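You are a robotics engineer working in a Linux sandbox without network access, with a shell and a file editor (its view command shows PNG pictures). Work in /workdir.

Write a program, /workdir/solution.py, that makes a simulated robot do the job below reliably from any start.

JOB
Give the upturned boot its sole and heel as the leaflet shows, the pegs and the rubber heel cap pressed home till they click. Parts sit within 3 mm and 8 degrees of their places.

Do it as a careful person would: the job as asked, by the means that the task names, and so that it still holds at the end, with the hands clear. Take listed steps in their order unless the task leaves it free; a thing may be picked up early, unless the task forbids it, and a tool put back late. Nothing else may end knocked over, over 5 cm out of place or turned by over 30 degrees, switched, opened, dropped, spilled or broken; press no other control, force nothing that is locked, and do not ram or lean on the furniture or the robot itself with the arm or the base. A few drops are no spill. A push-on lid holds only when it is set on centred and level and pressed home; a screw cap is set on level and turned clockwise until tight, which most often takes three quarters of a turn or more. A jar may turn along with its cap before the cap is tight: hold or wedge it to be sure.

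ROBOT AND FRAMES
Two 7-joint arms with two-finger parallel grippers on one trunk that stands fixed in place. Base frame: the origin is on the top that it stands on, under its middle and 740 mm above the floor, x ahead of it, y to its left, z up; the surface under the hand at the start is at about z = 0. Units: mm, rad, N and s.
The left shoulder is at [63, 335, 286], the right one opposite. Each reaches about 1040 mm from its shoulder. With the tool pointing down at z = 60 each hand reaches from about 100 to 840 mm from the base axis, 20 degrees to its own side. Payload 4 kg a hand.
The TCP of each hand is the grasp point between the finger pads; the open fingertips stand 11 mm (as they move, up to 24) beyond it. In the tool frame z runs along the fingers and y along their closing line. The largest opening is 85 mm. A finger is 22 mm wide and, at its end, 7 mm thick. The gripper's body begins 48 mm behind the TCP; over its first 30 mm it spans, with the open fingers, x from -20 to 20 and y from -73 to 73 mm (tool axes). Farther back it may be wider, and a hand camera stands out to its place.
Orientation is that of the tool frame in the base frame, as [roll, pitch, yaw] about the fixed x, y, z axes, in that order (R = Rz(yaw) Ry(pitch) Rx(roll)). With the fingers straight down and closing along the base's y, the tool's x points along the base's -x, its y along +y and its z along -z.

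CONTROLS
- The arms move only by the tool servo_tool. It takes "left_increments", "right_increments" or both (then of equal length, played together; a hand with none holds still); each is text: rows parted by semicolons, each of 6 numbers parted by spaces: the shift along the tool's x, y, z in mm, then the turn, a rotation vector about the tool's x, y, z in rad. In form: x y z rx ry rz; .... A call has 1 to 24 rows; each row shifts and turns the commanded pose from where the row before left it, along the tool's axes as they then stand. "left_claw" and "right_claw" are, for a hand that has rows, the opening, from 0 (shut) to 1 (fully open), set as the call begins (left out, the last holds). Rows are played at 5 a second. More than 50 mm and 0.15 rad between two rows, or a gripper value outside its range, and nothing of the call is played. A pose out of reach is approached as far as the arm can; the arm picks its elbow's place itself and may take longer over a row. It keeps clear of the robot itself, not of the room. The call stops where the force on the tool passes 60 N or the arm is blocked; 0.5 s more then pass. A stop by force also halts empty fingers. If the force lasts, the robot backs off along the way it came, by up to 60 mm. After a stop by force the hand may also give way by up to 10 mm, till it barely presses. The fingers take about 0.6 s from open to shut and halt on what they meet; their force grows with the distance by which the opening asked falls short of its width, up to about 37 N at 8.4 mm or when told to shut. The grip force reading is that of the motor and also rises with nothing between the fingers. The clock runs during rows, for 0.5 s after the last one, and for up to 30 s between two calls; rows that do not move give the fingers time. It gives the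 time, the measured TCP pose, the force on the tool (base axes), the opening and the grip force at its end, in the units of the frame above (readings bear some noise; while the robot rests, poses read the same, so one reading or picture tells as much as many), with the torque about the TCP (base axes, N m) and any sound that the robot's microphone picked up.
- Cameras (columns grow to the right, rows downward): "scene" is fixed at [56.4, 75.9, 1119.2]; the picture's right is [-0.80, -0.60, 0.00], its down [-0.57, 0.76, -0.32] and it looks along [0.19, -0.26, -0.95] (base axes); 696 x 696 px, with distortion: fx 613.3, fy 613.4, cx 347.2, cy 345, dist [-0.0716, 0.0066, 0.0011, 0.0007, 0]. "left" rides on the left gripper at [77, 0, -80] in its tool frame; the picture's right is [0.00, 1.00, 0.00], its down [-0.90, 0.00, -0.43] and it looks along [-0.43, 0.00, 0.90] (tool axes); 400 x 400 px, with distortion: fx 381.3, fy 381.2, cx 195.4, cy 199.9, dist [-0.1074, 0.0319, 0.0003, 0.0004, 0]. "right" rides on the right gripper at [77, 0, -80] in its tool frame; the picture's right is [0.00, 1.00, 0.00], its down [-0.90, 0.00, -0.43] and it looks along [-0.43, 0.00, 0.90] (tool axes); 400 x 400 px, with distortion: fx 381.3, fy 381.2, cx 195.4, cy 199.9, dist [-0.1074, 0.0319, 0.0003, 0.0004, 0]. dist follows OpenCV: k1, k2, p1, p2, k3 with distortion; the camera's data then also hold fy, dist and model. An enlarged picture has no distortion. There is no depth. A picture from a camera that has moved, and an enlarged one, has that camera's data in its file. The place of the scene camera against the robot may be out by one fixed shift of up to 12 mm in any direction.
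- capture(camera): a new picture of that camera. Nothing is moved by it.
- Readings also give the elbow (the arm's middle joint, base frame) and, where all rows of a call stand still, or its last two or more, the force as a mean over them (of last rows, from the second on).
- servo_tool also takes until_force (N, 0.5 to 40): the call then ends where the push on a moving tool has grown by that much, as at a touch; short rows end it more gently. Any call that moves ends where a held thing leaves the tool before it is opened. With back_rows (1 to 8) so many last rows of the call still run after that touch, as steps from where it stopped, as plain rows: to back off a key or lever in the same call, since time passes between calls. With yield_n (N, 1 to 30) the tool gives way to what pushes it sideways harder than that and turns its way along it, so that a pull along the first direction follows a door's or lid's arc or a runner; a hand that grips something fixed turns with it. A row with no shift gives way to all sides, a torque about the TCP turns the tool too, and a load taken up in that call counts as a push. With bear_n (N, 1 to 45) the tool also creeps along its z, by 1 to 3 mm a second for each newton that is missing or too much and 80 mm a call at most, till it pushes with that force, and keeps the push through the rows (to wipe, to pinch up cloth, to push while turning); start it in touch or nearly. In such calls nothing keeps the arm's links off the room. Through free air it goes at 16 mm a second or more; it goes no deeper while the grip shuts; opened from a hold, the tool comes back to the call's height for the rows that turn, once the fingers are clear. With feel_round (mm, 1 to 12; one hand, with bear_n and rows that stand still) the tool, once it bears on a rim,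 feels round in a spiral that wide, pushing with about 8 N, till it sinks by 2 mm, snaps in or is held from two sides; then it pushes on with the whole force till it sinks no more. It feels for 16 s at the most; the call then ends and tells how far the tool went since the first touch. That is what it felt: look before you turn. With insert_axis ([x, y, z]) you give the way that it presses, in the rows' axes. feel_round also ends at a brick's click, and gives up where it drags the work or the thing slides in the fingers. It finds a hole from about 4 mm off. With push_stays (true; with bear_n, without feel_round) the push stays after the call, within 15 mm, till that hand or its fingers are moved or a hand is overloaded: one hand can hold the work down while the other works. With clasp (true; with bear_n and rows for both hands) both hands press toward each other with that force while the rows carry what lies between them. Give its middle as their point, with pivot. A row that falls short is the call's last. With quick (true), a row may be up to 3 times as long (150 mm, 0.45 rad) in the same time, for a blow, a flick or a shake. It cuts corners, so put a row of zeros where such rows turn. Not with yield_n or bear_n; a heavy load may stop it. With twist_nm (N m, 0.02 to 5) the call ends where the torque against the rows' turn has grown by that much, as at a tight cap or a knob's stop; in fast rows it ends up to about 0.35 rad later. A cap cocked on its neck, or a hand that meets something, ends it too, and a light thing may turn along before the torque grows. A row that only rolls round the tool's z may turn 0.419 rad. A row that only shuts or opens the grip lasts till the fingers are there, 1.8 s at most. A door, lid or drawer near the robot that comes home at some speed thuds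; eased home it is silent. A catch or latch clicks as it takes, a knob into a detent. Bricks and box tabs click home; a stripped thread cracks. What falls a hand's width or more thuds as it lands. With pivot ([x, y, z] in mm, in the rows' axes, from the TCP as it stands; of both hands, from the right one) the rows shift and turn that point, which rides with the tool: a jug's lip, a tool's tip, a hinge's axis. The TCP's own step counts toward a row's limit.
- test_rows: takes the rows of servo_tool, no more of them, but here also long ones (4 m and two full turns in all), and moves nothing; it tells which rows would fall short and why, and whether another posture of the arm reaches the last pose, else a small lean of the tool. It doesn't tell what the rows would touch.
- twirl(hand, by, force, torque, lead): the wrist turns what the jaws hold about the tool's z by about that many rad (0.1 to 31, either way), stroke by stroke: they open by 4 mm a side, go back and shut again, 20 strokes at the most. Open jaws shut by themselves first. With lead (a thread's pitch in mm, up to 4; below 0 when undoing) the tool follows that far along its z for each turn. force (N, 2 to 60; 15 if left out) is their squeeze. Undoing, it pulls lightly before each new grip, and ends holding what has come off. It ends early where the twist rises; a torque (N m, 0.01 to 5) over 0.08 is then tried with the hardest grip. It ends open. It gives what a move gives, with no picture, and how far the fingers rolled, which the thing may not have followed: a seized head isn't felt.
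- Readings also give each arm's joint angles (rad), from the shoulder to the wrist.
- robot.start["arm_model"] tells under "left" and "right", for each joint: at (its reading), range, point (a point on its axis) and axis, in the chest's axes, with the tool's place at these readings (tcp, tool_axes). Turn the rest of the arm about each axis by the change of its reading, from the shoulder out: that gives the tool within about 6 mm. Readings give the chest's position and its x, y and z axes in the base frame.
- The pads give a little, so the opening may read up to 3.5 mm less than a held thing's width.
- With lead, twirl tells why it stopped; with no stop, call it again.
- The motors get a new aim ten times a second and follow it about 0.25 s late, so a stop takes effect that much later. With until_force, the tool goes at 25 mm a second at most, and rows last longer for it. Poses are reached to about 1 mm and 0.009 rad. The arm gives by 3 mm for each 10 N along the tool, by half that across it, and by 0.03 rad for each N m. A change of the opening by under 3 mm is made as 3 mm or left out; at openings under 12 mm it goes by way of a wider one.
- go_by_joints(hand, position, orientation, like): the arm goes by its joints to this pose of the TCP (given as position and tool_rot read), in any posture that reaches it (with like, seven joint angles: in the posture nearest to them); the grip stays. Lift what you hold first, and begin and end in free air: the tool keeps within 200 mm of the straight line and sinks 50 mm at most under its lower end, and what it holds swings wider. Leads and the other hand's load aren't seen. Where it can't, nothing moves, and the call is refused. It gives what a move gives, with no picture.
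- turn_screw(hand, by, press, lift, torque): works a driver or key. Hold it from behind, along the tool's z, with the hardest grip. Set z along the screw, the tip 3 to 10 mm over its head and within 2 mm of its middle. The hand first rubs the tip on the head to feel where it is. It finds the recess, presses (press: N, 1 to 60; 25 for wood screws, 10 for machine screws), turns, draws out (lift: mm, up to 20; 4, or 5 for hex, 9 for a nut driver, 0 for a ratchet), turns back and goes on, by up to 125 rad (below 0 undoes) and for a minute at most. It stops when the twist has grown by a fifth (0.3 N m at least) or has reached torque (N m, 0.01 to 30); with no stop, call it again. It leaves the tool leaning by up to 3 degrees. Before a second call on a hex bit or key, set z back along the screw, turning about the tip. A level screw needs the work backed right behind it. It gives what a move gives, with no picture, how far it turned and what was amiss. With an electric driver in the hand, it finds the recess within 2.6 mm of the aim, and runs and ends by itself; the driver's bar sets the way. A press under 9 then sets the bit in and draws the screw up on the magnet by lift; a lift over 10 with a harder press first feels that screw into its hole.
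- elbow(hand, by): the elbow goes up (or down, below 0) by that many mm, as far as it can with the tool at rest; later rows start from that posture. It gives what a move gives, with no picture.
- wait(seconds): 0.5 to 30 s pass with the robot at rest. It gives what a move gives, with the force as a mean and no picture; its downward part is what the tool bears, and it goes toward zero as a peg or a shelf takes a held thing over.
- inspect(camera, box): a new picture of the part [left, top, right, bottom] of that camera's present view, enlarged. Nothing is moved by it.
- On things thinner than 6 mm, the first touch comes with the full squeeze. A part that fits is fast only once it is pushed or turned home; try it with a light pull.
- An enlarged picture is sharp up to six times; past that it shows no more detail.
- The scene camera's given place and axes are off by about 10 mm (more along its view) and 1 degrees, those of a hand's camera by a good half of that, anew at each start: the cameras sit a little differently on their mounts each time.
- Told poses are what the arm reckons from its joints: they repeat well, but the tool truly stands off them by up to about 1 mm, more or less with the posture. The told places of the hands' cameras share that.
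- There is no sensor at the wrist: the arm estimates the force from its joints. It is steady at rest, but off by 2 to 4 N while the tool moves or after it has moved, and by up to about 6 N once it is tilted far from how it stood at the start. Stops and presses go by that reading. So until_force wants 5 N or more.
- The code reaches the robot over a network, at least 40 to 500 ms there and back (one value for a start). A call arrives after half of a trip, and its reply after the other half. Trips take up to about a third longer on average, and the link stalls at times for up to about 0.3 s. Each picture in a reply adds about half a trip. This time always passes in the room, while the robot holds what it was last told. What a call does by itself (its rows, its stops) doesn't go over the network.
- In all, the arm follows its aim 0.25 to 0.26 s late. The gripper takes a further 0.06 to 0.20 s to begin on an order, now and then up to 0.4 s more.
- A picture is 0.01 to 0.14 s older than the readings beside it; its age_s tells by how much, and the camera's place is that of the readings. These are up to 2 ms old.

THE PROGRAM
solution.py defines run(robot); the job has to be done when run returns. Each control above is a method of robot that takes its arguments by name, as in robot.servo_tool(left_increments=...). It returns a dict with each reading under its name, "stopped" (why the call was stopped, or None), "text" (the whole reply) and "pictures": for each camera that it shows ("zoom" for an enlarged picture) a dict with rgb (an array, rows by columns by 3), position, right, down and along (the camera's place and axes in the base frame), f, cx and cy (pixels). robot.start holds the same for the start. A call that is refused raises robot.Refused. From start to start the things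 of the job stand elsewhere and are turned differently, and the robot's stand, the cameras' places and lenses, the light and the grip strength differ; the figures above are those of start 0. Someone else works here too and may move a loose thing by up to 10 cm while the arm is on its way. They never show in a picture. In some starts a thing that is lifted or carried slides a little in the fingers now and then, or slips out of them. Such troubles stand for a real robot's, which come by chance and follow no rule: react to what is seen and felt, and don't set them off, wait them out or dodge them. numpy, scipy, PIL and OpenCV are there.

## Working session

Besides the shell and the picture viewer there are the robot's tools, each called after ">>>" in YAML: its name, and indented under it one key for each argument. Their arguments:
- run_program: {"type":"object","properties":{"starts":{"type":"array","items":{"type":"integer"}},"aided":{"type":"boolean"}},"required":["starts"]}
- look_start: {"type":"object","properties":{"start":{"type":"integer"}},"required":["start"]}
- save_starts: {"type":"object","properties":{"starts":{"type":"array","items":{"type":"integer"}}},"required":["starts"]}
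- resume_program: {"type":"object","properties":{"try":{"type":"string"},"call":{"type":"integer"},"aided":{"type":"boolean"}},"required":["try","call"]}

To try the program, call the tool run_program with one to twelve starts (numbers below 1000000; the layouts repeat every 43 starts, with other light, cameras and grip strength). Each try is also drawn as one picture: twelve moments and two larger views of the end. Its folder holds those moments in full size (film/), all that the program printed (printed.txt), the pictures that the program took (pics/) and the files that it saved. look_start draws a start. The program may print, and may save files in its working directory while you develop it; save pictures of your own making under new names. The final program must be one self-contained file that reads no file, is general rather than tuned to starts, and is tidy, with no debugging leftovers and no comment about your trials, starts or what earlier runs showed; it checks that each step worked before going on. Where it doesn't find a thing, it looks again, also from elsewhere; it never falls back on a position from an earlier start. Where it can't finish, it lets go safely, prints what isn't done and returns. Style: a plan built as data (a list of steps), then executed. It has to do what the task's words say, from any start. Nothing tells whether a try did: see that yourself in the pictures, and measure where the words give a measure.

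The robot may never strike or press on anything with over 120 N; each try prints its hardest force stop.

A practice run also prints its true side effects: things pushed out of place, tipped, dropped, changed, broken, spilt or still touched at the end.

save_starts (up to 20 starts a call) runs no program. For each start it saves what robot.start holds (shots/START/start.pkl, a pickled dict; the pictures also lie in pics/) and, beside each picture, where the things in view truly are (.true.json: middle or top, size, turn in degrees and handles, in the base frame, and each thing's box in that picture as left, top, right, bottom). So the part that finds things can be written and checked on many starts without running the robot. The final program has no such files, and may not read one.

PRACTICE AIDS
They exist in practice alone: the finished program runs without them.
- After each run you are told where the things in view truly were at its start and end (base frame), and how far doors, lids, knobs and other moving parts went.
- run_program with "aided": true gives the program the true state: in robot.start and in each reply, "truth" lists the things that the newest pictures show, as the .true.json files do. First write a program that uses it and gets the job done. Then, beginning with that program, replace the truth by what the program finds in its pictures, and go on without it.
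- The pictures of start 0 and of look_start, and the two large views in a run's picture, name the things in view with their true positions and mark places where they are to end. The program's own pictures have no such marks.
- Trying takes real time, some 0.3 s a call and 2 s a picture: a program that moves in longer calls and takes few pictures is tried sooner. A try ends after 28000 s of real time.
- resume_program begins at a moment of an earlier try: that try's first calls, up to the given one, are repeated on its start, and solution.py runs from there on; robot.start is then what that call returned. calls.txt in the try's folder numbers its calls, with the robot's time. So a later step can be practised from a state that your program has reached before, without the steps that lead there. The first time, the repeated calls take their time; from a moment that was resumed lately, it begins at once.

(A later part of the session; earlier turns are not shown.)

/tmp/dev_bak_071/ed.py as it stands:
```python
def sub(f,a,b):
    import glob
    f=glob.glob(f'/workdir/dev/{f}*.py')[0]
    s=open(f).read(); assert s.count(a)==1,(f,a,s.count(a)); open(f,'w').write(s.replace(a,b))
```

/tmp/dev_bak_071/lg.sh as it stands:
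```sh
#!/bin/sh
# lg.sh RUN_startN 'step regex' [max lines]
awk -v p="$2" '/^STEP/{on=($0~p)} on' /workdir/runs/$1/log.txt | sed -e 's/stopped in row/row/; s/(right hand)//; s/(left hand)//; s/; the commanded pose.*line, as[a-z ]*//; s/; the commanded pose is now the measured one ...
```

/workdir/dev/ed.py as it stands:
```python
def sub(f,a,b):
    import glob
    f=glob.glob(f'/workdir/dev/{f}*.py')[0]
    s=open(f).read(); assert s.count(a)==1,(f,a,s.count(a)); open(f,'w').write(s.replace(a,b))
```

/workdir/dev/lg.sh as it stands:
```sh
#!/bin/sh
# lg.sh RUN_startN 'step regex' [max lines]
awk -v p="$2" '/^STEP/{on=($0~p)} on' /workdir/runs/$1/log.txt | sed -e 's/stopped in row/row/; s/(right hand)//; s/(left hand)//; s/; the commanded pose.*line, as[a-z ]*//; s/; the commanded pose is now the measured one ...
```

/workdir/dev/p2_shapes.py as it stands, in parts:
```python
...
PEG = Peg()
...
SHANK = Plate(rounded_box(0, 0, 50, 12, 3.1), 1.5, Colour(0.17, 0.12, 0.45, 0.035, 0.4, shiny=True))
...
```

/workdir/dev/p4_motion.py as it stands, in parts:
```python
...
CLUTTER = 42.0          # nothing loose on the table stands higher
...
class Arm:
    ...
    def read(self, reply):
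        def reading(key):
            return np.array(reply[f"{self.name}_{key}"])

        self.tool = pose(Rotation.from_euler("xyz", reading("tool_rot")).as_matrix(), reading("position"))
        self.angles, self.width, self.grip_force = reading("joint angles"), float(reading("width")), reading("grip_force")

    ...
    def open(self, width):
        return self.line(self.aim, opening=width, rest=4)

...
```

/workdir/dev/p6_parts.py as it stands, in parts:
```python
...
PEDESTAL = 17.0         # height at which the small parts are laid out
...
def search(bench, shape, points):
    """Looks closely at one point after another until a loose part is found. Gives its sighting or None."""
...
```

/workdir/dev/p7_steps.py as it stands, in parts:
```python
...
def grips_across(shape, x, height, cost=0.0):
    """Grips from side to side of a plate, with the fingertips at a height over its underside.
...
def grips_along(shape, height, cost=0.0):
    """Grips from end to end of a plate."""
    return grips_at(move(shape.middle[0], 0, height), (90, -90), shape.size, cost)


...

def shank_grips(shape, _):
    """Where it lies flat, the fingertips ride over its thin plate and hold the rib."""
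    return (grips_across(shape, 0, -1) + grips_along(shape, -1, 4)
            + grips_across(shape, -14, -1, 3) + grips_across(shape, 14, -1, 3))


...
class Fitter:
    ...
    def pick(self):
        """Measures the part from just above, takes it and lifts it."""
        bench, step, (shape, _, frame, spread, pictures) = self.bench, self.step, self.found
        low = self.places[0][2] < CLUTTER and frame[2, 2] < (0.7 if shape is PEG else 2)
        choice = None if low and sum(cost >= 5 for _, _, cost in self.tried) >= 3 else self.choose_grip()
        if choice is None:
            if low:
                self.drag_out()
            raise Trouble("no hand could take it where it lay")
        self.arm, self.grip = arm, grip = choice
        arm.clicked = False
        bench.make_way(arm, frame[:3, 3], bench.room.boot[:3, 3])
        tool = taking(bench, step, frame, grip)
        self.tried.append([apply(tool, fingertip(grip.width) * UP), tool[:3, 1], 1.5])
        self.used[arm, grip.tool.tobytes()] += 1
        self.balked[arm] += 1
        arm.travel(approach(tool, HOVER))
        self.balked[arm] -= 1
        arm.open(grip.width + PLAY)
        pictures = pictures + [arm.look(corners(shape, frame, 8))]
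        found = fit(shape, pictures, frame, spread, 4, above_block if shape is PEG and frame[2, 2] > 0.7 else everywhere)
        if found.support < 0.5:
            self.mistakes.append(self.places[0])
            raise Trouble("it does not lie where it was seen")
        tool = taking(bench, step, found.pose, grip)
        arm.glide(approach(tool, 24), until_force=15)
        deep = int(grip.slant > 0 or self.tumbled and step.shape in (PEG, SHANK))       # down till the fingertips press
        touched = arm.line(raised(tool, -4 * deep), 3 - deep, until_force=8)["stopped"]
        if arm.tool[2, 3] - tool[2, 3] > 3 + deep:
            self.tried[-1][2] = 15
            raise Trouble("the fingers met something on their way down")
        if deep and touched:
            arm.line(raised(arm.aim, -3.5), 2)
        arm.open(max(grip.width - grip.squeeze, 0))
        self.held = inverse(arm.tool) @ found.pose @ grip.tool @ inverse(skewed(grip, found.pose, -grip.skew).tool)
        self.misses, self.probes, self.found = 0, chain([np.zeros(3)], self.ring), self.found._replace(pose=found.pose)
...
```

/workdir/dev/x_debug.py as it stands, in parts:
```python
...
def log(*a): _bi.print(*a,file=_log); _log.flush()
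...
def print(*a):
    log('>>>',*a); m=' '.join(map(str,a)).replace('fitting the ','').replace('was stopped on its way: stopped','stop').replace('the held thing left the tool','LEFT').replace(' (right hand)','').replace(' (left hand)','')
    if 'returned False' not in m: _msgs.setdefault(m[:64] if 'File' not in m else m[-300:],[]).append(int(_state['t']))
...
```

```bash
cd /workdir; dev/lg.sh 095_start179 'peg 2' 400 220 | sed -E 's/err \[[^]]*\]//; s/moved.*//' | grep -v "opening" | awk '/ fit/{n++; last=$0; next} {if(n)print "  [" n "]" last; n=0; print}' | cut -c1-130 | head -120
```

```text
STEP peg 2 call 55
 r reach t169 #56 [ 124.8 -148.3 177.6]  w14.7/0 F[-0. 0. 1.] 
  [2] fit20 PEG_BLOCK p[22] (107.23 -143.69 -0.42 | -0.04 -1.13 147.82) sup 0.98 
 grip left (-0.00 -0.00 38.60 | 180.00 0.00 150.00) pitch 0 cost 0.0 side 1 cpu 1.9
 route right 5 cpu 1.1
 r reach t197 #64 [ 60. -730.1 400. ]  w85.1/0 F[-1. -0. 2.] 
 l reach t201 #65 [ 108.7 -144.7 87.2]  w85.1/0 F[-2. -0. 1.] 
  [1] fit21 PEG p[23] (105.92 -145.28 3.37 | -0.54 -0.95 147.82) sup 1.00 
 l line t205 #68 [ 106.5 -146.3 66. ]  w14.7/0 F[-0. 1. -0.] u15 
 l line t208 #69 [ 106.3 -145.9 42. ]  w14.7/0 F[-1. -0. 0.] u8 
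 l line t212 #71 [ 106.3 -145.9 87. ]  w6.1/20 F[-1. 2. 1.] 
  [1] fit22 PEG p[24] (105.83 -144.64 48.85 | -0.71 -0.83 147.82) sup 1.00 
 l reach t215 #73 [ 89.4 93.7 201.5]  w0.0/18 F[-2. 0. 6.] stopped : the held thing left the tool 
>>> peg 2: the left arm was stopped on its way: stopped : the held thing left the tool
>>> peg 2: press
 route left 4 cpu 0.5
 l reach t229 #78 [ 65.2 115.3 200.9]  w0.0/18 F[-2. 1. -1.] 
 route left 4 cpu 0.3
 l reach t247 #84 [ 112.5 -130.2 117.4]  w85.1/0 F[-0. 1. -0.] 
  [2] fit24 PEG p[27] (107.51 -152.50 5.39 | 0.07 -0.04 35.98) sup 1.00 
 l reach t255 #87 [ 100.8 -154.2 114.3]  w85.1/0 F[0. 0. 0.] 
  [15] fit39 PEG p[27, 28] (107.60 -153.42 14.93 | 0.25 -0.17 35.99) sup 0.89 
 grip left (0.00 -0.00 38.60 | 180.00 0.00 -90.00) pitch 0 cost 0.0 side 1 cpu 2.4
 l reach t271 #91 [ 107.7 -153.9 98.4]  w85.1/0 F[-1. 1. 1.] 
  [1] fit40 PEG p[27, 28, 29] (107.43 -153.62 15.33 | 0.02 -0.09 35.96) sup 0.95 
 l line t276 #94 [ 107.4 -153.7 77.9]  w14.7/0 F[-2. -2. -1.] u15 
 l line t280 #95 [ 107.4 -153.7 49.9]  w14.7/0 F[1. 2. 0.] u8 
 l line t284 #97 [ 107.4 -153.7 94.9]  w6.1/21 F[-2. -0. -1.] 
  [1] fit41 PEG p[30] (106.93 -153.10 60.37 | 0.35 -0.48 35.99) sup 1.00 
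>>> peg 2: set_down
 l reach t286 #99 [ 107.7 -153.7 110.3]  w6.1/20 F[-2. 0. 0.] 
 l line t290 #100 [ 107.7 -153.7 50.3]  w6.1/20 F[-0. 2. 0.] u7 
 l line t294 #102 [ 107.8 -153.5 117.8]  w14.7/0 F[-2. 0. -1.] 
>>> peg 2: attempt returned False
>>> peg 2: press
 l reach t303 #105 [ 62.4 112.6 200.8]  w14.7/0 F[2. 2. 1.] 
 route left 4 cpu 1.5
 l reach t322 #111 [ 110. -128.4 117.3]  w84.8/0 F[-0. 0. -1.] 
  [2] fit43 PEG p[33] (107.60 -152.63 6.96 | 0.21 -0.08 36.00) sup 1.00 
 l reach t331 #114 [ 100.8 -154.8 115.8]  w84.8/0 F[1. 0. 1.] 
  [15] fit58 PEG p[33, 34] (107.63 -153.60 15.07 | 0.34 -0.11 36.00) sup 0.71 
 grip left (0.00 0.00 38.60 | 180.00 0.00 -75.00) pitch 0 cost 0.0 side 1 cpu 0.8
 l reach t348 #118 [ 107.8 -154.1 98.5]  w84.8/0 F[-1. -1. 3.] 
  [1] fit59 PEG p[33, 34, 35] (107.69 -153.64 15.20 | 0.16 -0.11 36.00) sup 0.88 
 l line t354 #121 [ 107.7 -153.8 77.8]  w15.4/0 F[-2. -0. -2.] u15 
 l line t357 #122 [ 107.7 -153.8 49.8]  w15.4/0 F[-1. 1. 0.] u8 
 l line t361 #124 [ 107.7 -153.8 94.8]  w6.1/20 F[-1. 1. 1.] 
  [1] fit60 PEG p[36] (106.92 -153.38 60.71 | 0.32 -0.07 36.00) sup 0.86 
>>> peg 2: set_down
 l reach t364 #126 [ 108.1 -154. 109.3]  w6.1/21 F[-1. 2. -0.] 
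 l line t368 #127 [ 108.1 -154. 49.3]  w6.1/20 F[-0. -0. 0.] u7 
 l line t372 #129 [ 107.9 -154.3 116.8]  w14.7/0 F[ 2. -1. 0.] 
>>> peg 2: attempt returned False
>>> peg 2: press
 route left 5 cpu 0.5
 l reach t383 #134 [ 67.8 118.6 200. ]  w14.7/0 F[-1. 1. 0.] 
 l reach t396 #139 [ 117. -130.1 117.3]  w85.1/0 F[-0. 0. 0.] 
  [2] fit62 PEG p[39] (108.30 -151.91 5.45 | 0.07 -0.05 35.99) sup 1.00 
 l reach t404 #142 [ 100.8 -152.2 114.4]  w85.1/0 F[-0. 0. 0.] 
  [15] fit77 PEG p[39, 40] (108.35 -153.09 15.13 | 0.12 -0.14 36.00) sup 0.89 
 grip left (0.00 0.00 38.60 | 180.00 0.00 -60.00) pitch 0 cost 0.0 side 1 cpu 2.0
 l reach t422 #146 [ 108.3 -153.4 98.6]  w85.1/0 F[0. 0. 0.] 
  [1] fit78 PEG p[39, 40, 41] (108.34 -153.03 15.28 | 0.03 -0.17 35.99) sup 1.00 
 l line t427 #149 [ 108.2 -153.2 77.9]  w14.4/0 F[-2. -2. 1.] u15 
 l line t431 #150 [ 108.3 -153.1 49.9]  w14.4/0 F[ 0. 1. -3.] u8 
 l line t434 #152 [ 108.3 -153.1 94.9]  w6.1/20 F[ 2. -0. -0.] 
  [1] fit79 PEG p[42] (108.47 -153.16 60.72 | 0.15 -0.01 36.01) sup 1.00 
>>> peg 2: set_down
 l reach t437 #154 [ 108.5 -152.8 109.5]  w6.1/20 F[-2. 1. 0.] 
 l line t441 #155 [ 108.5 -152.8 49.5]  w6.1/20 F[0. 2. 1.] u7 
 l line t445 #157 [ 108.3 -152.8 117. ]  w14.7/0 F[-1. 2. -0.] 
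>>> peg 2: attempt returned False
>>> peg 2: press
 route left 6 cpu 0.6
 l reach t459 #163 [ 62.5 112.7 200.6]  w14.7/0 F[ 0. 3. -1.] 
 route left 4 cpu 0.7
 l reach t472 #169 [ 110.7 -128. 117. ]  w85.1/0 F[-1. 1. -0.] 
  [2] fit81 PEG p[45] (108.01 -151.71 6.79 | 0.17 -0.08 36.00) sup 1.00 
 l reach t481 #172 [ 101. -154. 115.8]  w85.1/0 F[-1. 1. 1.] 
  [15] fit96 PEG p[45, 46] (108.21 -152.63 15.46 | 0.32 -0.15 36.01) sup 0.83 
 grip left (-0.00 -0.00 38.60 | 180.00 0.00 165.00) pitch 0 cost 0.0 side 1 cpu 1.1
 l reach t487 #174 [ 108.4 -153.2 98.9]  w85.1/0 F[-1. 2. 1.] 
  [1] fit97 PEG p[45, 46, 47] (108.28 -152.89 15.23 | 0.05 -0.03 36.00) sup 0.88 
 l line t492 #177 [ 108.3 -153. 77.8]  w14.7/0 F[-1. 1. 1.] u15 
 l line t496 #178 [ 108.3 -152.9 49.8]  w14.7/0 F[-2. -1. 0.] u8 
 l line t500 #180 [ 108.3 -152.9 94.8]  w6.1/20 F[ 1. 1. -0.] 
  [3] fit100 PEG p[48] (107.91 -152.96 60.75 | 0.05 -0.04 36.07) sup 0.00 
>>> peg 2: set_down
 l reach t502 #182 [ 108.2 -152.8 109.5]  w6.1/20 F[ 0. 0. -0.] 
 l line t506 #183 [ 108.2 -152.8 49.5]  w6.1/21 F[-1. -0. 4.] u7 
 l line t510 #185 [ 108.5 -153.3 117. ]  w14.7/0 F[-1. 1. 1.] 
>>> peg 2: attempt returned False
>>> peg 2: press
 l reach t515 #187 [118.2 101.6 200.8]  w14.7/0 F[-0. 0. 1.] 
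 l reach t523 #191 [ 132.5 -149. 117.2]  w85.1/0 F[-3. -1. -1.] 
  [2] fit102 PEG p[51] (108.54 -152.13 9.57 | 0.10 -0.32 36.00) sup 1.00 
 l reach t533 #194 [ 116.4 -152.1 118.4]  w85.1/0 F[-2. 1. 0.] 
  [15] fit117 PEG p[51, 52] (107.90 -152.35 14.85 | 0.11 -0.23 35.99) sup 0.89 
 grip left (0.00 0.00 38.60 | 180.00 0.00 -45.00) pitch 0 cost 0.0 side 1 cpu 1.1
 l reach t538 #196 [ 107.6 -152.6 98.3]  w85.1/0 F[-1. -0. -1.] 
  [1] fit118 PEG p[51, 52, 53] (107.69 -152.38 14.66 | 0.26 0.22 35.99) sup 1.00 
 l line t543 #199 [ 108.1 -152.5 77.3]  w15.4/0 F[-1. 0. 1.] u15 
 l line t547 #200 [ 107.9 -152.4 49.3]  w15.4/0 F[2. 0. 3.] u8 
 l line t551 #202 [ 107.9 -152.4 94.3]  w6.1/21 F[-0. 3. -1.] 
  [1] fit119 PEG p[54] (107.28 -152.65 59.96 | 0.28 0.32 35.97) sup 1.00 
>>> peg 2: set_down
 l reach t554 #204 [ 108.6 -152.6 109.2]  w6.1/20 F[ 0. 2. -1.] 
 l line t558 #205 [ 108.6 -152.6 49.2]  w6.1/20 F[-0. 1. 1.] u7 
 l line t562 #207 [ 108.5 -152.9 116.7]  w14.7/0 F[-2. -0. -0.] 
>>> peg 2: attempt returned False
>>> peg 2: press
 route left 6 cpu 0.4
 l reach t578 #213 [ 68.1 118.4 200.4]  w14.7/0 F[ 0. 0. -0.] 
 route left 5 cpu 0.9
 l reach t598 #220 [ 116.8 -128.7 117.3]  w84.8/0 F[0. 0. 0.] 
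  [2] fit121 PEG p[57] (108.54 -151.78 6.82 | 0.10 -0.07 35.99) sup 1.00 
 l reach t606 #223 [ 101.2 -152.8 116.1]  w84.8/0 F[-1. 0. -0.] 
  [1] fit122 PEG p[57, 58] (108.73 -152.58 14.63 | 0.19 -0.16 35.99) sup 0.94 
 grip left (0.00 0.00 38.60 | 180.00 0.00 -30.00) pitch 0 cost 0.0 side 1 cpu 1.1
 l reach t624 #227 [ 108.7 -152.9 98.2]  w84.8/0 F[ 1. 1. -1.] 
```

```bash
cd /workdir; cat > dev/lf.sh <<'E'
#!/bin/sh
# lf.sh RUN 'step' from to : condensed log
/workdir/dev/lg.sh $1 "$2" 2000 220 | sed -E 's/err \[[^]]*\]//; s/moved.*//; s/stopped (in row [0-9]+)? ?:/STOP/' | grep -v "opening.: 85\| route " | awk '/ fit/{n++; last=$0; next} {if(n)print "  [" n "]" last; n=0; print}' | sed -E "s/\{'opening': ([0-9.]+)\}/o\1/; s/ +/ /g" | cut -c1-120 | sed -n "${3:-1},${4:-80}p"
E
chmod +x dev/lf.sh; dev/lf.sh 095_start175 shank 1 150
```

```text
STEP steel shank call 122
 l reach t283 #123 [406.4 130. 400. ] w14.8/0 F[-0. -0. -0.] 
 r reach t299 #126 [ 322.5 -219.9 152.5] w85.1/0 F[ 1. -0. 0.] 
 [2] fit39 SHANK p[40] (318.28 -189.46 15.95 | 0.04 -0.10 87.73) sup 1.00 
 grip right (-0.00 -0.00 23.65 | 180.00 0.00 180.00) pitch 0 cost 0.0 side 1 cpu 0.3
 l reach t302 #129 [427.1 428.4 660. ] w14.8/0 F[-3. 1. 0.] 
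 r reach t315 #130 [ 318.3 -189.6 84.6] w85.1/0 F[ 1. 0. -2.] 
 r line t317 #131 [ 318.3 -189.6 84.6] w21.1/0 F[ 1. 0. -2.] o21.0 
 [1] fit40 SHANK p[40, 41] (318.68 -189.11 16.72 | 0.16 0.03 87.76) sup 1.00 
 r line t319 #133 [ 318.8 -189.1 64.4] w21.1/0 F[1. 0. 0.] u15 
 r line t321 #134 [ 318.7 -189.1 40.4] w21.1/0 F[1. 0. 0.] u8 
 r line t323 #135 [ 318.7 -189.1 40.4] w11.8/31 F[1. 0. 0.] o0.0 
 r line t324 #136 [ 318.7 -189.1 85.4] w11.8/31 F[ 2. 0. -0.] 
 [1] fit41 SHANK p[42] (318.63 -188.16 62.40 | 0.52 1.04 87.72) sup 1.00 
 r reach t334 #139 [266.7 13.2 192.4] w0.0/22 F[ 1. 1. -2.] STOP the held thing left the tool 
>>> steel shank: the right arm was stopped on its way: STOP the held thing left the tool
 r reach t338 #141 [252.8 -15.7 288.9] w0.0/22 F[ 0. 2. -2.] 
 [2] fit43 SHANK p[44] (264.69 6.46 147.94 | -0.06 0.87 84.15) sup 1.00 
 r reach t348 #145 [264.5 -1.1 260.5] w85.1/0 F[-1. 0. -1.] 
 [1] fit44 SHANK p[44, 45] (264.62 7.09 148.49 | 18.17 15.04 84.73) sup 1.00 
 grip right (-15.84 0.00 20.85 | 180.00 -60.00 0.00) pitch 60 cost 0.0 side -1 cpu 0.1
 r reach t361 #147 [274.2 -36.2 215.4] w85.1/0 F[-2. -2. -3.] 
 r line t363 #148 [274.2 -36.2 215.4] w20.4/0 F[-2. -2. -3.] o21.0 
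 [1] fit45 None p[44, 45, 46] (264.60 7.01 147.94 | 18.24 14.75 84.76) sup 1.00 
 r line t365 #150 [272.3 -21.3 196.5] w20.4/0 F[ 0. -3. -2.] u15 
 r line t369 #151 [270.2 -3.8 170.9] w20.4/0 F[ 0. -2. 1.] u8 row 16 : FORCE
 r line t370 #152 [270.7 -8.1 173.6] w20.4/0 F[ 0. -1. 7.] 
 r line t372 #153 [270.7 -8.1 173.6] w0.0/21 F[ 2. -1. 2.] o0.0 
 r line t373 #154 [270.7 -8.1 173.6] w21.5/0 F[-3. -1. -0.] o21.0 
 r line t374 #155 [272.9 -25.6 195.2] w20.7/0 F[ 1. -0. -2.] 
>>> steel shank: the fingers did not close on it
 r reach t378 #156 [270.6 -21.7 284. ] w20.7/0 F[ 1. -1. -2.] 
 [2] fit47 SHANK p[48] (262.76 11.45 148.42 | 0.08 0.80 79.57) sup 1.00 
 r reach t390 #160 [263.4 4.2 260.8] w85.1/0 F[ 1. 1. -2.] 
 [1] fit48 SHANK p[48, 49] (262.50 12.03 149.58 | 10.40 12.88 79.44) sup 1.00 
 grip left (-1.84 0.00 20.85 | 180.00 -60.00 0.00) pitch 60 cost 3.0 side -1 cpu 0.1
 r reach t398 #162 [ 460. -330. 400.] w85.1/0 F[1. 2. 0.] 
 l reach t406 #163 [264.6 -19.2 211.9] w14.8/0 F[-2. 1. 1.] 
 l line t407 #164 [264.6 -19.2 211.9] w20.7/0 F[-2. 1. 1.] o21.0 
 [1] fit49 None p[48, 49, 50] (262.56 11.74 149.60 | 11.55 12.41 79.43) sup 1.00 
 l line t409 #166 [266.2 -4.4 193. ] w20.7/0 F[-2. 0. 0.] u15 
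 l line t413 #167 [267.1 13.5 167.4] w20.7/0 F[-2. 1. 1.] u8 row 16 : FORCE
 l line t414 #168 [267. 9.7 169.3] w20.7/0 F[-3. 1. 9.] 
 l line t416 #169 [267. 9.7 169.3] w3.3/25 F[-2. 3. 12.] o0.0 
 l line t418 #170 [267. 9.7 214.3] w1.5/24 F[-2. 1. -1.] 
 [3] fit52 None p[51] (262.16 10.24 189.43 | 11.31 12.90 79.42) sup 0.00 
>>> steel shank: set_down
 l reach t427 #174 [400. 0. 89.] w1.5/24 F[2. 1. 2.] 
 l line t431 #175 [400. 0. 29.] w1.5/24 F[0. 1. 2.] u7 
 l line t432 #176 [400. 0. 29.] w20.7/0 F[0. 1. 2.] o21.0 
 l line t434 #177 [421.9 46.8 89.8] w20.7/0 F[ 1. 0. -1.] 
>>> steel shank: attempt returned False
 l reach t440 #179 [385.1 0. 131.2] w20.7/0 F[-1. 2. 1.] 
 [2] fit54 SHANK p[53] (398.93 -9.25 2.82 | -0.21 -0.37 57.29) sup 1.00 
 l reach t448 #183 [401.3 3.2 100.8] w85.1/0 F[-0. 1. 1.] 
 [1] fit55 SHANK p[53, 54] (399.07 -9.26 2.80 | -0.38 -0.00 57.30) sup 1.00 
 grip left (15.84 -0.00 20.85 | 180.00 -60.00 180.00) pitch 60 cost 0.0 side -1 cpu 0.4
 l reach t462 #186 [428.4 37. 64.1] w85.1/0 F[2. 0. 2.] 
 l line t464 #187 [428.4 37. 64.1] w20.7/0 F[2. 0. 2.] o21.0 
 [1] fit56 None p[53, 54, 55] (399.02 -9.25 2.80 | 0.89 -0.07 57.31) sup 1.00 
 l line t466 #189 [419.2 21.3 45.3] w20.7/0 F[2. 1. 1.] u15 
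 l line t470 #190 [407.8 3.9 19.7] w20.7/0 F[3. 2. 6.] u8 
 l line t472 #191 [407.8 3.9 19.7] w11.8/31 F[3. 0. 5.] o0.0 
 l line t473 #192 [407.8 3.9 64.7] w11.8/31 F[ 2. -0. 2.] 
 [1] fit57 None p[56] (398.12 -9.56 46.28 | 0.96 -1.29 57.17) sup 1.00 
>>> steel shank: set_down
 l reach t484 #195 [400. 30. 93.1] w11.8/30 F[-3. 2. -1.] 
 l line t487 #196 [400. 30. 33.1] w11.8/31 F[-3. 1. 2.] u7 
 l line t489 #197 [400. 30. 33.1] w20.7/0 F[-2. 0. -0.] o21.0 
 l line t491 #198 [399. -21.7 93.8] w20.7/0 F[-3. 2. -1.] 
>>> steel shank: attempt returned False
 l reach t497 #199 [385.1 70.6 131.4] w20.7/0 F[-0. 0. -0.] 
 [2] fit59 SHANK p[58] (395.88 34.42 -0.42 | -0.21 0.15 83.09) sup 1.00 
 l reach t504 #203 [404.5 25.4 98.4] w85.1/0 F[-0. 0. 1.] 
 [1] fit60 SHANK p[58, 59] (396.11 34.66 -0.14 | -2.04 0.51 83.14) sup 1.00 
 grip left (-0.00 -0.00 23.65 | 180.00 0.00 180.00) pitch 0 cost 0.0 side 1 cpu 0.1
 l reach t505 #205 [393.8 35.6 69.9] w85.1/0 F[0. 1. 1.] 
 l line t507 #206 [393.8 35.6 69.9] w20.7/0 F[-0. 1. 0.] o21.0 
 [1] fit61 SHANK p[58, 59, 60] (395.99 34.59 -0.33 | -3.36 0.52 83.17) sup 1.00 
 l line t509 #208 [393.3 35.3 49. ] w20.7/0 F[-1. 1. 1.] u15 
 l line t513 #209 [394.6 35. 21.1] w20.7/1 F[-2. 1. 1.] u8 row 14 : FORCE
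 l line t514 #210 [394.4 35. 21.6] w20.7/0 F[-3. 2. 7.] 
 l line t516 #211 [394.4 35. 21.6] w0.0/21 F[-3. 0. 11.] o0.0 
 l line t518 #212 [394.4 35. 21.6] w20.7/0 F[-1. 0. 0.] o21.0 
 l line t519 #213 [393.1 35.4 45.5] w20.7/0 F[-2. 1. 1.] 
>>> steel shank: the fingers did not close on it
 l line t520 #214 [393.1 35.4 80.5] w20.7/0 F[-1. 3. 0.] u15 
 l reach t523 #215 [395.5 58.7 122.6] w20.7/0 F[-0. 1. 0.] 
 [2] fit63 SHANK p[62] (394.17 33.88 -0.02 | -0.16 -0.15 83.76) sup 1.00 
 l reach t531 #219 [384.4 26. 98.7] w85.1/0 F[0. 2. 0.] 
 [1] fit64 SHANK p[62, 63] (394.30 34.27 -0.06 | -2.50 -0.17 83.77) sup 1.00 
 grip left (-14.00 -0.00 23.65 | 180.00 0.00 180.00) pitch 0 cost 3.0 side 1 cpu 0.2
 l reach t537 #221 [389.8 20.5 69.9] w85.1/0 F[0. 1. 0.] 
 l line t539 #222 [389.8 20.5 69.9] w21.1/0 F[0. 1. 0.] o21.0 
 [1] fit65 SHANK p[62, 63, 64] (394.47 33.85 -0.65 | -2.02 -0.23 83.81) sup 1.00 
 l line t540 #224 [391.3 19.9 48.9] w21.1/0 F[-0. 2. 2.] u15 
 l line t544 #225 [392.1 19.9 20.9] w21.1/0 F[-1. 2. 3.] u8 row 14 : FORCE
 l line t545 #226 [392. 19.9 21.2] w21.1/1 F[-2. 2. 8.] 
 l line t547 #227 [392. 19.9 21.2] w0.0/20 F[-2. 1. 12.] o0.0 
 l line t549 #228 [392. 19.9 21.2] w20.7/0 F[-1. 1. 0.] o21.0 
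 l line t550 #229 [391.2 19.9 45.2] w20.7/0 F[-1. 1. 0.] 
>>> steel shank: the fingers did not close on it
 l line t552 #230 [391.2 19.9 80.2] w20.7/0 F[-1. 1. -2.] u15 
 l reach t554 #231 [393.2 58.3 122.8] w20.7/0 F[ 1. -0. 0.] 
 [2] fit67 SHANK p[66] (393.70 32.94 -0.15 | -0.14 -0.15 83.83) sup 1.00 
 l reach t562 #235 [383.7 25. 98.7] w85.1/0 F[0. 2. 1.] 
 [1] fit68 SHANK p[66, 67] (393.78 33.04 0.29 | 4.10 -0.04 83.82) sup 1.00 
 grip left (14.05 -0.00 25.18 | 180.00 10.00 180.00) pitch -10 cost 3.0 side 1 cpu 0.3
 l reach t568 #237 [399.4 38.7 70.7] w85.1/0 F[-0. 1. 0.] 
 l line t570 #238 [399.4 38.7 70.7] w20.4/0 F[0. 2. 0.] o21.0 
 [1] fit69 SHANK p[66, 67, 68] (393.74 32.86 0.10 | 4.33 -0.09 83.83) sup 1.00 
 l line t572 #240 [398.5 42.2 50.1] w20.4/0 F[0. 1. 1.] u15 
 l line t575 #241 [397.1 46.6 22.6] w20.7/0 F[-0. 2. 9.] u8 
 l line t577 #242 [397.1 46.6 22.6] w8.1/31 F[0. 2. 7.] o0.0 
 l line t579 #243 [397.1 46.6 67.6] w0.0/25 F[-0. 1. -0.] 
 [3] fit72 SHANK p[69] (395.19 45.86 49.37 | 4.82 13.31 85.15) sup 0.55 
>>> steel shank: set_down
 l reach t580 #245 [400. 60. 86.9] w0.0/25 F[ 0. 1. -0.] STOP the held thing left the tool 
>>> steel shank: the left arm was stopped on its way: STOP the held thing left the tool
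 l line t584 #247 [396.6 47. 102.8] w0.0/25 F[-0. 1. -1.] u15 
 l reach t586 #248 [394.2 70.5 131. ] w0.0/25 F[ 0. 1. -1.] 
 [2] fit74 SHANK p[71] (403.07 35.97 1.71 | -0.03 0.07 96.02) sup 1.00 
 l reach t592 #252 [407. -6.1 90.8] w85.1/0 F[-2. 2. 0.] 
 [1] fit75 SHANK p[71, 72] (403.58 35.99 2.27 | -0.78 -0.27 96.07) sup 1.00 
 grip right (-29.84 0.00 20.85 | 180.00 -60.00 0.00) pitch 60 cost 3.0 side -1 cpu 0.1
 l reach t597 #254 [427.1 428.4 660. ] w85.1/0 F[-3. -0. 0.] 
 r reach t606 #255 [410.3 -32.7 63.5] w85.1/0 F[ 1. -1. -1.] 
 r line t608 #256 [410.3 -32.7 63.5] w21.1/0 F[-1. -0. -4.] o21.0 
 [1] fit76 None p[71, 72, 73] (403.97 36.07 1.61 | -0.33 -0.28 96.05) sup 1.00 
 r line t610 #258 [409.1 -14.5 43.9] w21.1/0 F[-1. -1. -3.] u15 
 r line t614 #259 [407. 6.3 18.3] w21.1/0 F[ 0. -3. -2.] u8 row 17 : FORCE
 r line t615 #260 [407.2 4. 17.6] w21.1/0 F[ 1. -4. 6.] 
 r line t617 #261 [407.2 4. 17.6] w11.8/31 F[-2. -4. 5.] o0.0 
 r line t619 #262 [407.2 4. 62.6] w11.8/31 F[-0. 0. -4.] 
 [1] fit77 None p[74] (404.34 36.30 43.09 | -0.83 1.21 94.03) sup 1.00 
>>> steel shank: set_down
 r reach t635 #268 [400. -30. 110.9] w11.8/31 F[3. 1. 2.] 
 r line t638 #269 [400. -30. 50.9] w11.8/30 F[3. 1. 0.] u7 
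 r line t640 #270 [400. -30. 50.9] w20.7/0 F[3. 1. 1.] o21.0 
 r line t642 #271 [393.3 28.1 111.6] w20.7/0 F[ 3. -0. -4.] 
>>> steel shank: attempt returned False
 r reach t648 #272 [382.7 -82. 143.8] w20.7/0 F[ 1. 2. -3.] 
 [2] fit79 SHANK p[76] (401.08 -39.58 -0.28 | -0.14 -0.11 97.46) sup 1.00 
 r reach t654 #276 [404.1 -32.6 113.1] w85.1/0 F[0. 2. 0.] 
 [1] fit80 SHANK p[76, 77] (400.99 -39.70 -0.07 | -0.49 -0.25 97.52) sup 1.00 
 grip right (0.00 0.00 23.65 | 180.00 0.00 0.00) pitch 0 cost 0.0 side 1 cpu 0.1
 r reach t656 #278 [400.4 -40.1 69.7] w85.1/0 F[0. 1. 0.] 
 r line t658 #279 [400.4 -40.1 69.7] w20.7/0 F[0. 1. 0.] o21.0 
 [1] fit81 SHANK p[76, 77, 78] (400.93 -39.64 0.04 | -0.05 -0.03 97.51) sup 1.00 
 r line t660 #281 [400.9 -39.7 48.7] w20.7/0 F[0. 1. 0.] u15 
```

```bash
cd /workdir; dev/lf.sh 095_start175 shank 151 180; cat > /tmp/sh.py <<'E'
import glob,re
for f in sorted(glob.glob('runs/0[5-9]*/log.txt')):
    for s in open(f).read().split('STEP '):
        if not s.startswith('steel'): continue
        ls=s.split('\n'); g=None
        for i,l in enumerate(ls):
            if l.startswith('  grip'):
                g=l; z=float(re.search(r'\((.*?)\|',[x for x in ls[:i] if ' fit' in x][-1])[1].split()[2])
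                k=next((j for j in range(i,min(i+14,len(ls))) if "'opening': 0.0" in ls[j] or re.search(r"'opening': 30",ls[j])),None)
                if k and z<12 and 'side 1' in l:
                    F=lambda x:re.search(r'w(\S+) F\[(.*?)\]',x).groups()
                    print(f[5:17],re.sub(r'\s+',' ',l)[6:62],'z',z,'before',F(ls[k-1])[1].split()[-1],'closed',F(ls[k])[0],F(ls[k])[1].split()[-1],'next',F(ls[k+1])[0], 'extra' if 'until' not in ls[k-1] else '')
E
python3 /tmp/sh.py
```

```text
 r line t663 #282 [400.9 -39.7 20.7] w21.1/0 F[-2. -1. 5.] u8 
 r line t665 #283 [400.9 -39.7 20.7] w4.8/28 F[-1. -0. 9.] o0.0 
 r line t667 #284 [400.9 -39.7 65.7] w4.8/28 F[ 1. 0. -2.] 
 [1] fit82 SHANK p[79] (400.59 -40.70 40.47 | 0.26 -0.18 97.59) sup 0.90 
 r reach t672 #287 [267. 13.8 195.3] w4.8/28 F[ 0. 0. -3.] 
 [1] fit83 SHANK p[80] (267.21 7.64 169.98 | 0.57 10.51 90.13) sup 1.00 
 r line t673 #289 [266.7 14.1 179.3] w4.8/29 F[ 2. 0. -1.] u8 
 r line t675 #290 [266.7 14.1 172.7] w4.8/28 F[ 0. 0. -1.] u8 
 r line t676 #291 [266.7 14.1 172.7] w20.7/0 F[ 0. 0. -1.] o21.0 
 r line t678 #292 [266.7 14.1 217.7] w20.7/0 F[ 1. 2. -3.] 
051_start22/ right (0.00 0.66 21.74 | 180.00 10.00 -90.00) pitch -10  z -1.53 before 4. closed 44.1/42 11. next 44.1/42 
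051_start22/ right (0.00 0.00 23.65 | 180.00 0.00 0.00) pitch 0 cost  z -1.16 before 7. closed 0.0/32 16. next 20.7/0 
060_start31/ right (-0.16 0.00 25.92 | 180.00 -20.00 0.00) pitch 20 c z -0.78 before 1. closed 11.5/21 0. next 11.5/22 
060_start32/ right (-0.00 -0.00 23.65 | 180.00 0.00 180.00) pitch 0 c z -1.73 before 2. closed 0.0/34 6. next 20.9/0 
060_start32/ right (-14.00 -0.00 23.65 | 180.00 0.00 180.00) pitch 0  z -1.85 before 7. closed 0.0/33 11. next 20.9/0 
060_start32/ right (14.00 -0.00 23.65 | 180.00 0.00 180.00) pitch 0 c z -2.08 before 7. closed 4.8/40 9. next 4.8/40 
060_start34/ left (-0.00 -0.00 23.65 | 180.00 0.00 180.00) pitch 0 co z -0.66 before 5. closed 0.0/15 10. next 20.9/0 
060_start34/ left (-14.00 -0.00 23.65 | 180.00 0.00 180.00) pitch 0 c z -0.67 before -0. closed 0.0/15 4. next 20.9/0 
060_start34/ left (14.00 -0.00 23.65 | 180.00 0.00 180.00) pitch 0 co z -0.56 before 2. closed 0.0/15 5. next 20.9/0 
060_start34/ left (-0.00 -0.00 23.65 | 180.00 0.00 180.00) pitch 0 co z -0.72 before 7. closed 5.3/11 8. next 0.0/20 
060_start34/ left (14.00 -0.00 23.65 | 180.00 0.00 180.00) pitch 0 co z -0.6 before 5. closed 4.8/22 8. next 4.8/22 
060_start34/ left (0.00 0.00 23.65 | 180.00 0.00 0.00) pitch 0 cost 0 z -0.5 before 6. closed 4.8/23 7. next 4.8/23 
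060_start35/ left (-0.00 -0.00 23.65 | 180.00 0.00 180.00) pitch 0 co z -1.06 before 2. closed 0.0/29 5. next 20.7/0 
060_start35/ left (-14.00 -0.00 23.65 | 180.00 0.00 180.00) pitch 0 c z -2.16 before 5. closed 4.8/36 8. next 4.8/35 
060_start35/ left (0.05 -0.00 25.18 | 180.00 10.00 180.00) pitch -10  z -2.56 before 0. closed 8.0/38 1. next 4.8/36 
070_start38/ right (-17.73 -0.00 25.73 | 180.00 32.00 180.00) pitch - z 7.05 before 1. closed 4.8/39 0. next 4.8/40 
070_start38/ right (0.00 0.00 23.65 | 180.00 0.00 0.00) pitch 0 cost  z -0.41 before 6. closed 0.0/33 11. next 20.7/0 
070_start38/ right (14.00 0.00 23.65 | 180.00 0.00 0.00) pitch 0 cost z -0.23 before 6. closed 4.8/40 8. next 4.8/40 
070_start38/ right (0.00 0.00 23.65 | 180.00 0.00 0.00) pitch 0 cost  z -0.42 before 6. closed 4.8/40 8. next 4.8/40 
070_start39/ right (-3.73 -0.00 25.73 | 180.00 32.00 180.00) pitch -3 z -1.81 before 5. closed 11.5/43 7. next 11.5/43 
070_start40/ left (0.00 0.00 23.65 | 180.00 0.00 0.00) pitch 0 cost 0 z -1.97 before 3. closed 0.0/29 2. next 20.8/0 
070_start40/ left (0.00 0.00 23.65 | 180.00 0.00 0.00) pitch 0 cost 0 z -1.66 before 4. closed 0.0/29 7. next 20.8/0 
070_start40/ left (14.00 0.00 23.65 | 180.00 0.00 0.00) pitch 0 cost  z -0.73 before 8. closed 4.8/36 11. next 0.0/30 
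070_start40/ left (-14.00 0.00 23.65 | 180.00 0.00 0.00) pitch 0 cost z -0.65 before 9. closed 4.8/36 12. next 4.8/36 
075_start132 left (-14.16 -0.00 25.92 | 180.00 20.00 180.00) pitch -2 z -1.27 before 1. closed 11.2/42 2. next 11.2/42 
079_start136 left (-0.00 -12.82 19.10 | 180.00 -60.00 90.00) pitch 60 z -1.7 before 6. closed 50.0/41 8. next 50.0/40 
081_start136 left (-17.00 -2.93 25.97 | 177.43 30.84 -171.65) pitch - z 6.3 before 1. closed 11.9/42 1. next 11.9/42 
081_start136 right (-0.00 -0.00 23.65 | 180.00 0.00 180.00) pitch 0 c z -0.21 before 1. closed 0.0/32 5. next 20.6/0 
081_start136 right (-14.05 -0.00 25.18 | 180.00 -10.00 180.00) pitch  z -0.55 before 8. closed 8.4/42 6. next 8.4/42 
095_start167 right (3.73 0.00 25.73 | 180.00 32.00 0.00) pitch -32 co z -0.73 before 8. closed 8.4/34 10. next 8.4/34 
095_start173 right (0.05 0.00 25.18 | 180.00 -10.00 0.00) pitch 10 co z -0.89 before 7. closed 5.3/28 9. next 5.3/28 
095_start175 left (-0.00 -0.00 23.65 | 180.00 0.00 180.00) pitch 0 co z -0.14 before 7. closed 0.0/21 11. next 20.7/0 extra
095_start175 left (-14.00 -0.00 23.65 | 180.00 0.00 180.00) pitch 0 c z -0.06 before 8. closed 0.0/20 12. next 20.7/0 extra
095_start175 left (14.05 -0.00 25.18 | 180.00 10.00 180.00) pitch -10 z 0.29 before 9. closed 8.1/31 7. next 0.0/25 
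095_start175 right (0.00 0.00 23.65 | 180.00 0.00 0.00) pitch 0 cost  z -0.07 before 5. closed 4.8/28 9. next 4.8/28 
```

```bash
cd /workdir/dev; cat > /tmp/e1.py <<'E'
from ed import *
sub('p7','''def shank_grips(shape, _):
    """Where it lies flat, the fingertips ride over its thin plate and hold the rib."""
    return (grips_across(shape, 0, -1) + grips_along(shape, -1, 4)
            + grips_across(shape, -14, -1, 3) + grips_across(shape, 14, -1, 3))
''','''def shank_grips(shape, frame):
    """Off its pedestal, level fingertips tend to ride over it, while the corners of tilted ones catch its thin plate."""
    grips = grips_across(shape, 0, -1) + grips_across(shape, -14, -1, 3) + grips_across(shape, 14, -1, 3)
    riding = 4.5 * (abs(frame[2, 3] - PEDESTAL) > 3)
    return [grip._replace(cost=grip.cost + riding * (abs(grip.pitch) < 15)) for grip in grips + grips_along(shape, -1, 4)]
''')
sub('p7','''        low = self.places[0][2] < CLUTTER and frame[2, 2] < (0.7 if shape is PEG else 2)
''','''        standing = shape is PEG and frame[2, 2] > 0.7
        low = self.places[0][2] < CLUTTER and not standing
''')
sub('p7','''above_block if shape is PEG and frame[2, 2] > 0.7 else everywhere)''','''above_block if standing else everywhere)''')
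sub('p7','''        deep = int(grip.slant > 0 or self.tumbled and step.shape in (PEG, SHANK))       # down till the fingertips press
''','''        deep = int(grip.slant > 0 or self.tumbled and step.shape in (PEG, SHANK) and not standing)     # till the tips press
''')
E
PYTHONPATH=.:$PYTHONPATH python3 /tmp/e1.py; cd ..; dev/lf.sh 095_start179 outsole 1 110
```

```text
STEP rubber outsole call 401
 r reach t1000 #402 [ 69.3 113.3 265. ] w59.2/0 F[-1. 0. 1.] 
 r reach t1003 #404 [-205.5 40.1 193.3] w85.1/0 F[-1. 0. 1.] 
 r reach t1003 #404 [-183.6 27.5 193.3] w85.1/0 F[-1. 0. 1.] 
 r reach t1003 #404 [-165.9 59.3 199. ] w85.1/0 F[-1. 0. 1.] 
 r reach t1003 #404 [-174.3 58.8 199. ] w85.1/0 F[-1. 0. 1.] 
 r reach t1003 #404 [-181.7 62.6 199. ] w85.1/0 F[-1. 0. 1.] 
 r reach t1003 #404 [-198.1 -29.8 165.6] w85.1/0 F[-1. 0. 1.] 
 r reach t1041 #407 [ 240. -330.1 310. ] w85.1/0 F[-1. 0. -0.] 
 l reach t1061 #411 [-154.2 78.3 203.1] w21.1/0 F[-1. 1. 0.] 
 [2] fit179 OUTSOLE p[101] (-98.79 112.30 10.15 | -4.00 5.27 -152.47) sup 0.95 
 grip left (112.00 0.75 25.73 | 180.00 0.00 0.00) pitch 0 cost 4.0 side 1 cpu 0.1
 l reach t1068 #415 [-200.8 52.7 70.1] w84.8/0 F[ 0. -1. -1.] 
 l line t1070 #416 [-200.8 52.7 70.1] w73.9/0 F[ 0. -1. -1.] o73.8 
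 [1] fit180 OUTSOLE p[101, 102] (-98.69 111.94 10.88 | -3.33 5.81 -152.37) sup 0.95 
 l line t1072 #418 [-200.2 54.7 48.9] w73.9/0 F[-1. 0. -0.] u15 
 l line t1074 #419 [-198.7 57.1 25. ] w73.9/0 F[-1. 1. 2.] u8 
 l line t1076 #420 [-198.7 57.1 25. ] w46.4/4 F[0. 2. 4.] o44.8 
 l line t1078 #421 [-198.7 57.1 25. ] w73.9/0 F[0. 2. 1.] o73.8 
 l line t1080 #422 [-200.2 54.7 48.9] w73.9/0 F[ 0. -0. -0.] 
>>> rubber outsole: it yields, and has to be taken by its middle
 l line t1082 #423 [-200.2 54.7 83.9] w73.9/0 F[ 1. 1. -2.] u15 
 l reach t1085 #424 [-156.2 84.7 204.6] w73.9/0 F[-0. 0. 0.] 
 [2] fit182 OUTSOLE p[104] (-98.24 112.35 10.08 | -1.54 5.34 -152.18) sup 0.94 
 grip left (90.15 0.01 24.75 | 180.00 -5.81 0.00) pitch 0 cost 1.1 side 1 cpu 0.2
 l reach t1094 #429 [-178.5 67.9 71.3] w84.8/0 F[-2. -0. -0.] 
 l line t1096 #430 [-178.5 67.9 71.3] w72.0/0 F[-2. -0. -0.] o72.1 
 [1] fit183 OUTSOLE p[104, 105] (-98.24 112.08 10.84 | -2.22 5.70 -152.18) sup 0.94 
 l line t1098 #432 [-178.8 67.4 50.5] w72.0/0 F[-0. 0. 0.] u15 
 l line t1101 #433 [-179.3 68.2 26.5] w72.0/0 F[ 1. -1. -0.] u8 
 l line t1103 #434 [-179.3 68.2 26.5] w45.1/5 F[-1. 0. 2.] o43.1 
 l line t1105 #435 [-179.3 68.2 71.5] w44.8/4 F[ 2. 0. -1.] 
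 [1] fit184 None p[106] (-98.42 112.84 55.05 | -2.16 5.86 -151.57) sup 0.99 
 l reach t1105 #436 [128.4 37.2 214.9] w44.8/4 F[ 2. 0. -1.] 
 l reach t1105 #436 [128.4 37.2 214.9] w44.8/4 F[ 2. 0. -1.] 
 l reach t1134 #444 [128.4 37.2 214.9] w44.8/4 F[-0. 4. 1.] 
 [1] fit185 None p[107] (65.00 100.28 188.74 | -0.02 0.19 -44.94) sup 0.99 
 l line t1136 #446 [128.1 37.7 199.7] w44.5/4 F[-1. 3. -1.] u8 
 l line t1137 #447 [128.1 37.7 196.5] w44.5/5 F[-0. 1. 0.] u8 
 l line t1143 #449 [128.1 37.7 174.1] w84.8/0 F[-0. 2. 0.] u8 
 l line t1145 #450 [128.1 37.7 174.1] w60.8/2 F[0. 2. 2.] o61.1 
 l line t1148 #451 [128.1 37.7 174.1] w72.3/0 F[-0. 2. -0.] o72.1 
 l line t1149 #452 [128.1 37.7 219.1] w72.3/0 F[-0. -0. 1.] 
 [1] fit186 OUTSOLE p[108] (62.60 98.98 148.25 | -0.82 -1.54 -43.74) sup 0.60 
>>> rubber outsole: attempt returned False
 l reach t1153 #454 [122.8 62.5 349. ] w72.3/0 F[-1. -0. -1.] 
 [2] fit188 OUTSOLE p[110] (65.44 101.28 171.13 | 4.19 7.94 -44.98) sup 0.95 
 l reach t1159 #458 [131.8 26.3 249.9] w85.1/0 F[1. 1. 0.] 
 [1] fit189 OUTSOLE p[111] (65.45 101.43 145.80 | -0.36 -1.56 -45.35) sup 0.48 
 grip left (14.00 1.49 17.78 | 175.85 0.00 0.00) pitch 0 cost 0.0 side 1 cpu 0.2
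 l reach t1162 #460 [ 81.5 85.4 231.4] w85.1/0 F[-1. -2. 2.] 
 l line t1164 #461 [ 81.5 85.4 231.4] w59.2/0 F[-1. -2. 2.] o59.0 
 [1] fit190 OUTSOLE p[110, 112] (65.87 101.18 171.16 | 4.73 8.06 -44.98) sup 0.95 
 l line t1167 #463 [ 79.7 87.1 210.6] w59.2/0 F[ 0. 0. -0.] u15 
 l line t1170 #464 [ 77.5 89.6 182.9] w59.2/0 F[ 0. -2. 1.] u8 
 l line t1173 #465 [ 77.5 89.6 182.9] w32.6/7 F[-0. -0. 5.] o30.0 
 l line t1175 #466 [ 77.5 89.6 182.9] w59.2/0 F[-0. 0. 1.] o59.0 
 l line t1176 #467 [ 79.7 87.1 206.6] w59.2/0 F[ 0. -1. -1.] 
>>> rubber outsole: it yields, and has to be taken by its middle
 l reach t1179 #468 [123.3 61.7 361.7] w59.2/0 F[-1. -0. -2.] 
 [2] fit192 OUTSOLE p[114] (66.15 101.51 170.78 | 5.20 7.86 -44.89) sup 0.95 
 l reach t1185 #472 [132. 26.5 249.8] w85.1/0 F[-1. -1. -1.] 
 [1] fit193 OUTSOLE p[115] (66.39 102.09 146.83 | 0.33 -0.13 -45.16) sup 0.55 
 grip left (78.81 1.01 20.57 | 174.77 -9.73 0.89) pitch 0 cost 0.0 side 1 cpu 0.3
 l reach t1188 #474 [121.8 44.9 225.4] w85.1/0 F[1. 3. 1.] 
 l line t1190 #475 [121.8 44.9 225.4] w70.1/0 F[1. 3. 1.] o70.0 
 [1] fit194 OUTSOLE p[114, 116] (66.18 101.87 171.05 | 5.70 7.97 -44.91) sup 0.96 
 l line t1193 #477 [122. 44.4 204.5] w70.1/0 F[1. 0. 0.] u15 
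 l line t1197 #478 [122.7 44. 176.5] w70.1/0 F[0. 0. 2.] u8 
 l line t1199 #479 [122.7 44. 176.5] w42.9/4 F[-3. 0. 4.] o41.0 
 l line t1202 #480 [120.4 44.7 188.8] w43.2/4 F[ 0. 1. -2.] u7 
 l line t1204 #481 [120.4 44.7 233.8] w43.2/4 F[ 2. 0. -1.] 
 [1] fit195 None p[117] (61.91 97.65 216.75 | 4.11 1.11 -42.50) sup 0.97 
 l reach t1206 #483 [121.7 47.1 208.4] w43.2/4 F[ 0. 2. -1.] 
 [1] fit196 None p[118] (64.84 100.58 188.27 | -2.81 0.49 -45.12) sup 0.97 
 l line t1208 #485 [120.7 47.1 194. ] w43.2/5 F[ 1. 1. -1.] u8 
 l line t1210 #486 [120.7 47.1 190.8] w43.2/4 F[ 1. 0. -4.] u8 
 l line t1214 #488 [120.7 47.1 177.1] w85.1/0 F[-0. -0. -1.] u8 
 l line t1216 #489 [120.7 47.1 177.1] w59.5/0 F[-0. -1. -1.] o59.0 
 l line t1218 #490 [120.7 47.1 177.1] w70.4/0 F[-0. -0. -1.] o70.0 
 l line t1220 #491 [120.7 47.1 222.1] w70.4/0 F[-1. 0. -0.] 
 [1] fit197 OUTSOLE p[119] (62.25 99.47 147.62 | -0.42 -1.60 -43.26) sup 0.52 
>>> rubber outsole: attempt returned False
 l reach t1223 #493 [122.4 62.5 348.6] w70.4/0 F[-1. 2. 0.] 
 [2] fit199 OUTSOLE p[121] (65.37 102.02 169.64 | 4.66 7.46 -44.95) sup 0.94 
 l reach t1229 #497 [132. 26. 249.8] w85.1/0 F[-2. -0. 3.] 
 [1] fit200 OUTSOLE p[122] (66.68 103.10 145.98 | -0.08 -1.38 -45.99) sup 0.55 
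 grip left (14.00 1.65 17.56 | 175.38 0.00 0.00) pitch 0 cost 0.0 side 1 cpu 0.2
 l reach t1233 #499 [ 81.1 86.6 229.9] w85.1/0 F[ 1. 2. -1.] 
 l line t1235 #500 [ 81.1 86.6 229.9] w59.2/0 F[ 1. 2. -1.] o59.0 
 [1] fit201 OUTSOLE p[121, 123] (65.98 102.30 169.97 | 5.29 7.64 -44.97) sup 0.94 
 l line t1237 #502 [ 79.5 88.4 209.4] w59.2/0 F[-1. -0. 1.] u15 
 l line t1241 #503 [ 77.5 90.9 181.6] w59.2/0 F[ 0. 2. -0.] u8 
 l line t1243 #504 [ 77.5 90.9 181.6] w50.9/22 F[-0. 2. -1.] o30.0 
 l line t1244 #505 [ 75.6 91.9 183.4] w50.9/22 F[-1. 2. 0.] u7 
 l line t1246 #506 [ 75.6 91.9 228.4] w50.9/22 F[ 1. 1. -3.] 
 [1] fit202 OUTSOLE p[124] (65.36 101.84 215.55 | 0.17 0.24 -45.37) sup 0.96 
 l reach t1248 #508 [ 74.8 91.7 203.1] w50.9/21 F[-1. -1. 1.] 
 [1] fit203 OUTSOLE p[125] (64.87 100.94 190.01 | 0.16 -0.12 -44.95) sup 0.96 
 l line t1251 #510 [ 74.6 91.8 185.3] w50.9/22 F[-1. 0. 1.] u10 
 l line t1253 #511 [ 74.6 91.8 175.3] w50.9/22 F[-1. 2. 1.] u8 row 7 : FORCE
 [1] fit204 OUTSOLE p[126] (64.97 100.45 171.21 | -1.22 8.10 -45.04) sup 0.95 
 l line t1255 #513 [ 74.6 92.6 183.2] w50.9/22 F[-0. 4. -1.] u20 
 l line t1258 #514 [ 74.6 92.6 173.2] w50.9/22 F[0. 1. 5.] u8 
 [1] fit205 OUTSOLE p[127] (66.48 100.65 167.67 | -0.48 6.95 -45.07) sup 0.90 
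>>> rubber outsole: the pegs did not find the holes
 l line t1262 #517 [ 74.6 92.6 208.2] w50.9/22 F[-2. 1. -1.] u15 
 [1] fit206 OUTSOLE p[128] (65.98 100.81 200.62 | -0.51 7.24 -45.10) sup 0.93 
>>> rubber outsole: set_down
 r reach t1267 #519 [ 328.7 -598.8 660. ] w85.1/0 F[-0. 1. -1.] 
```

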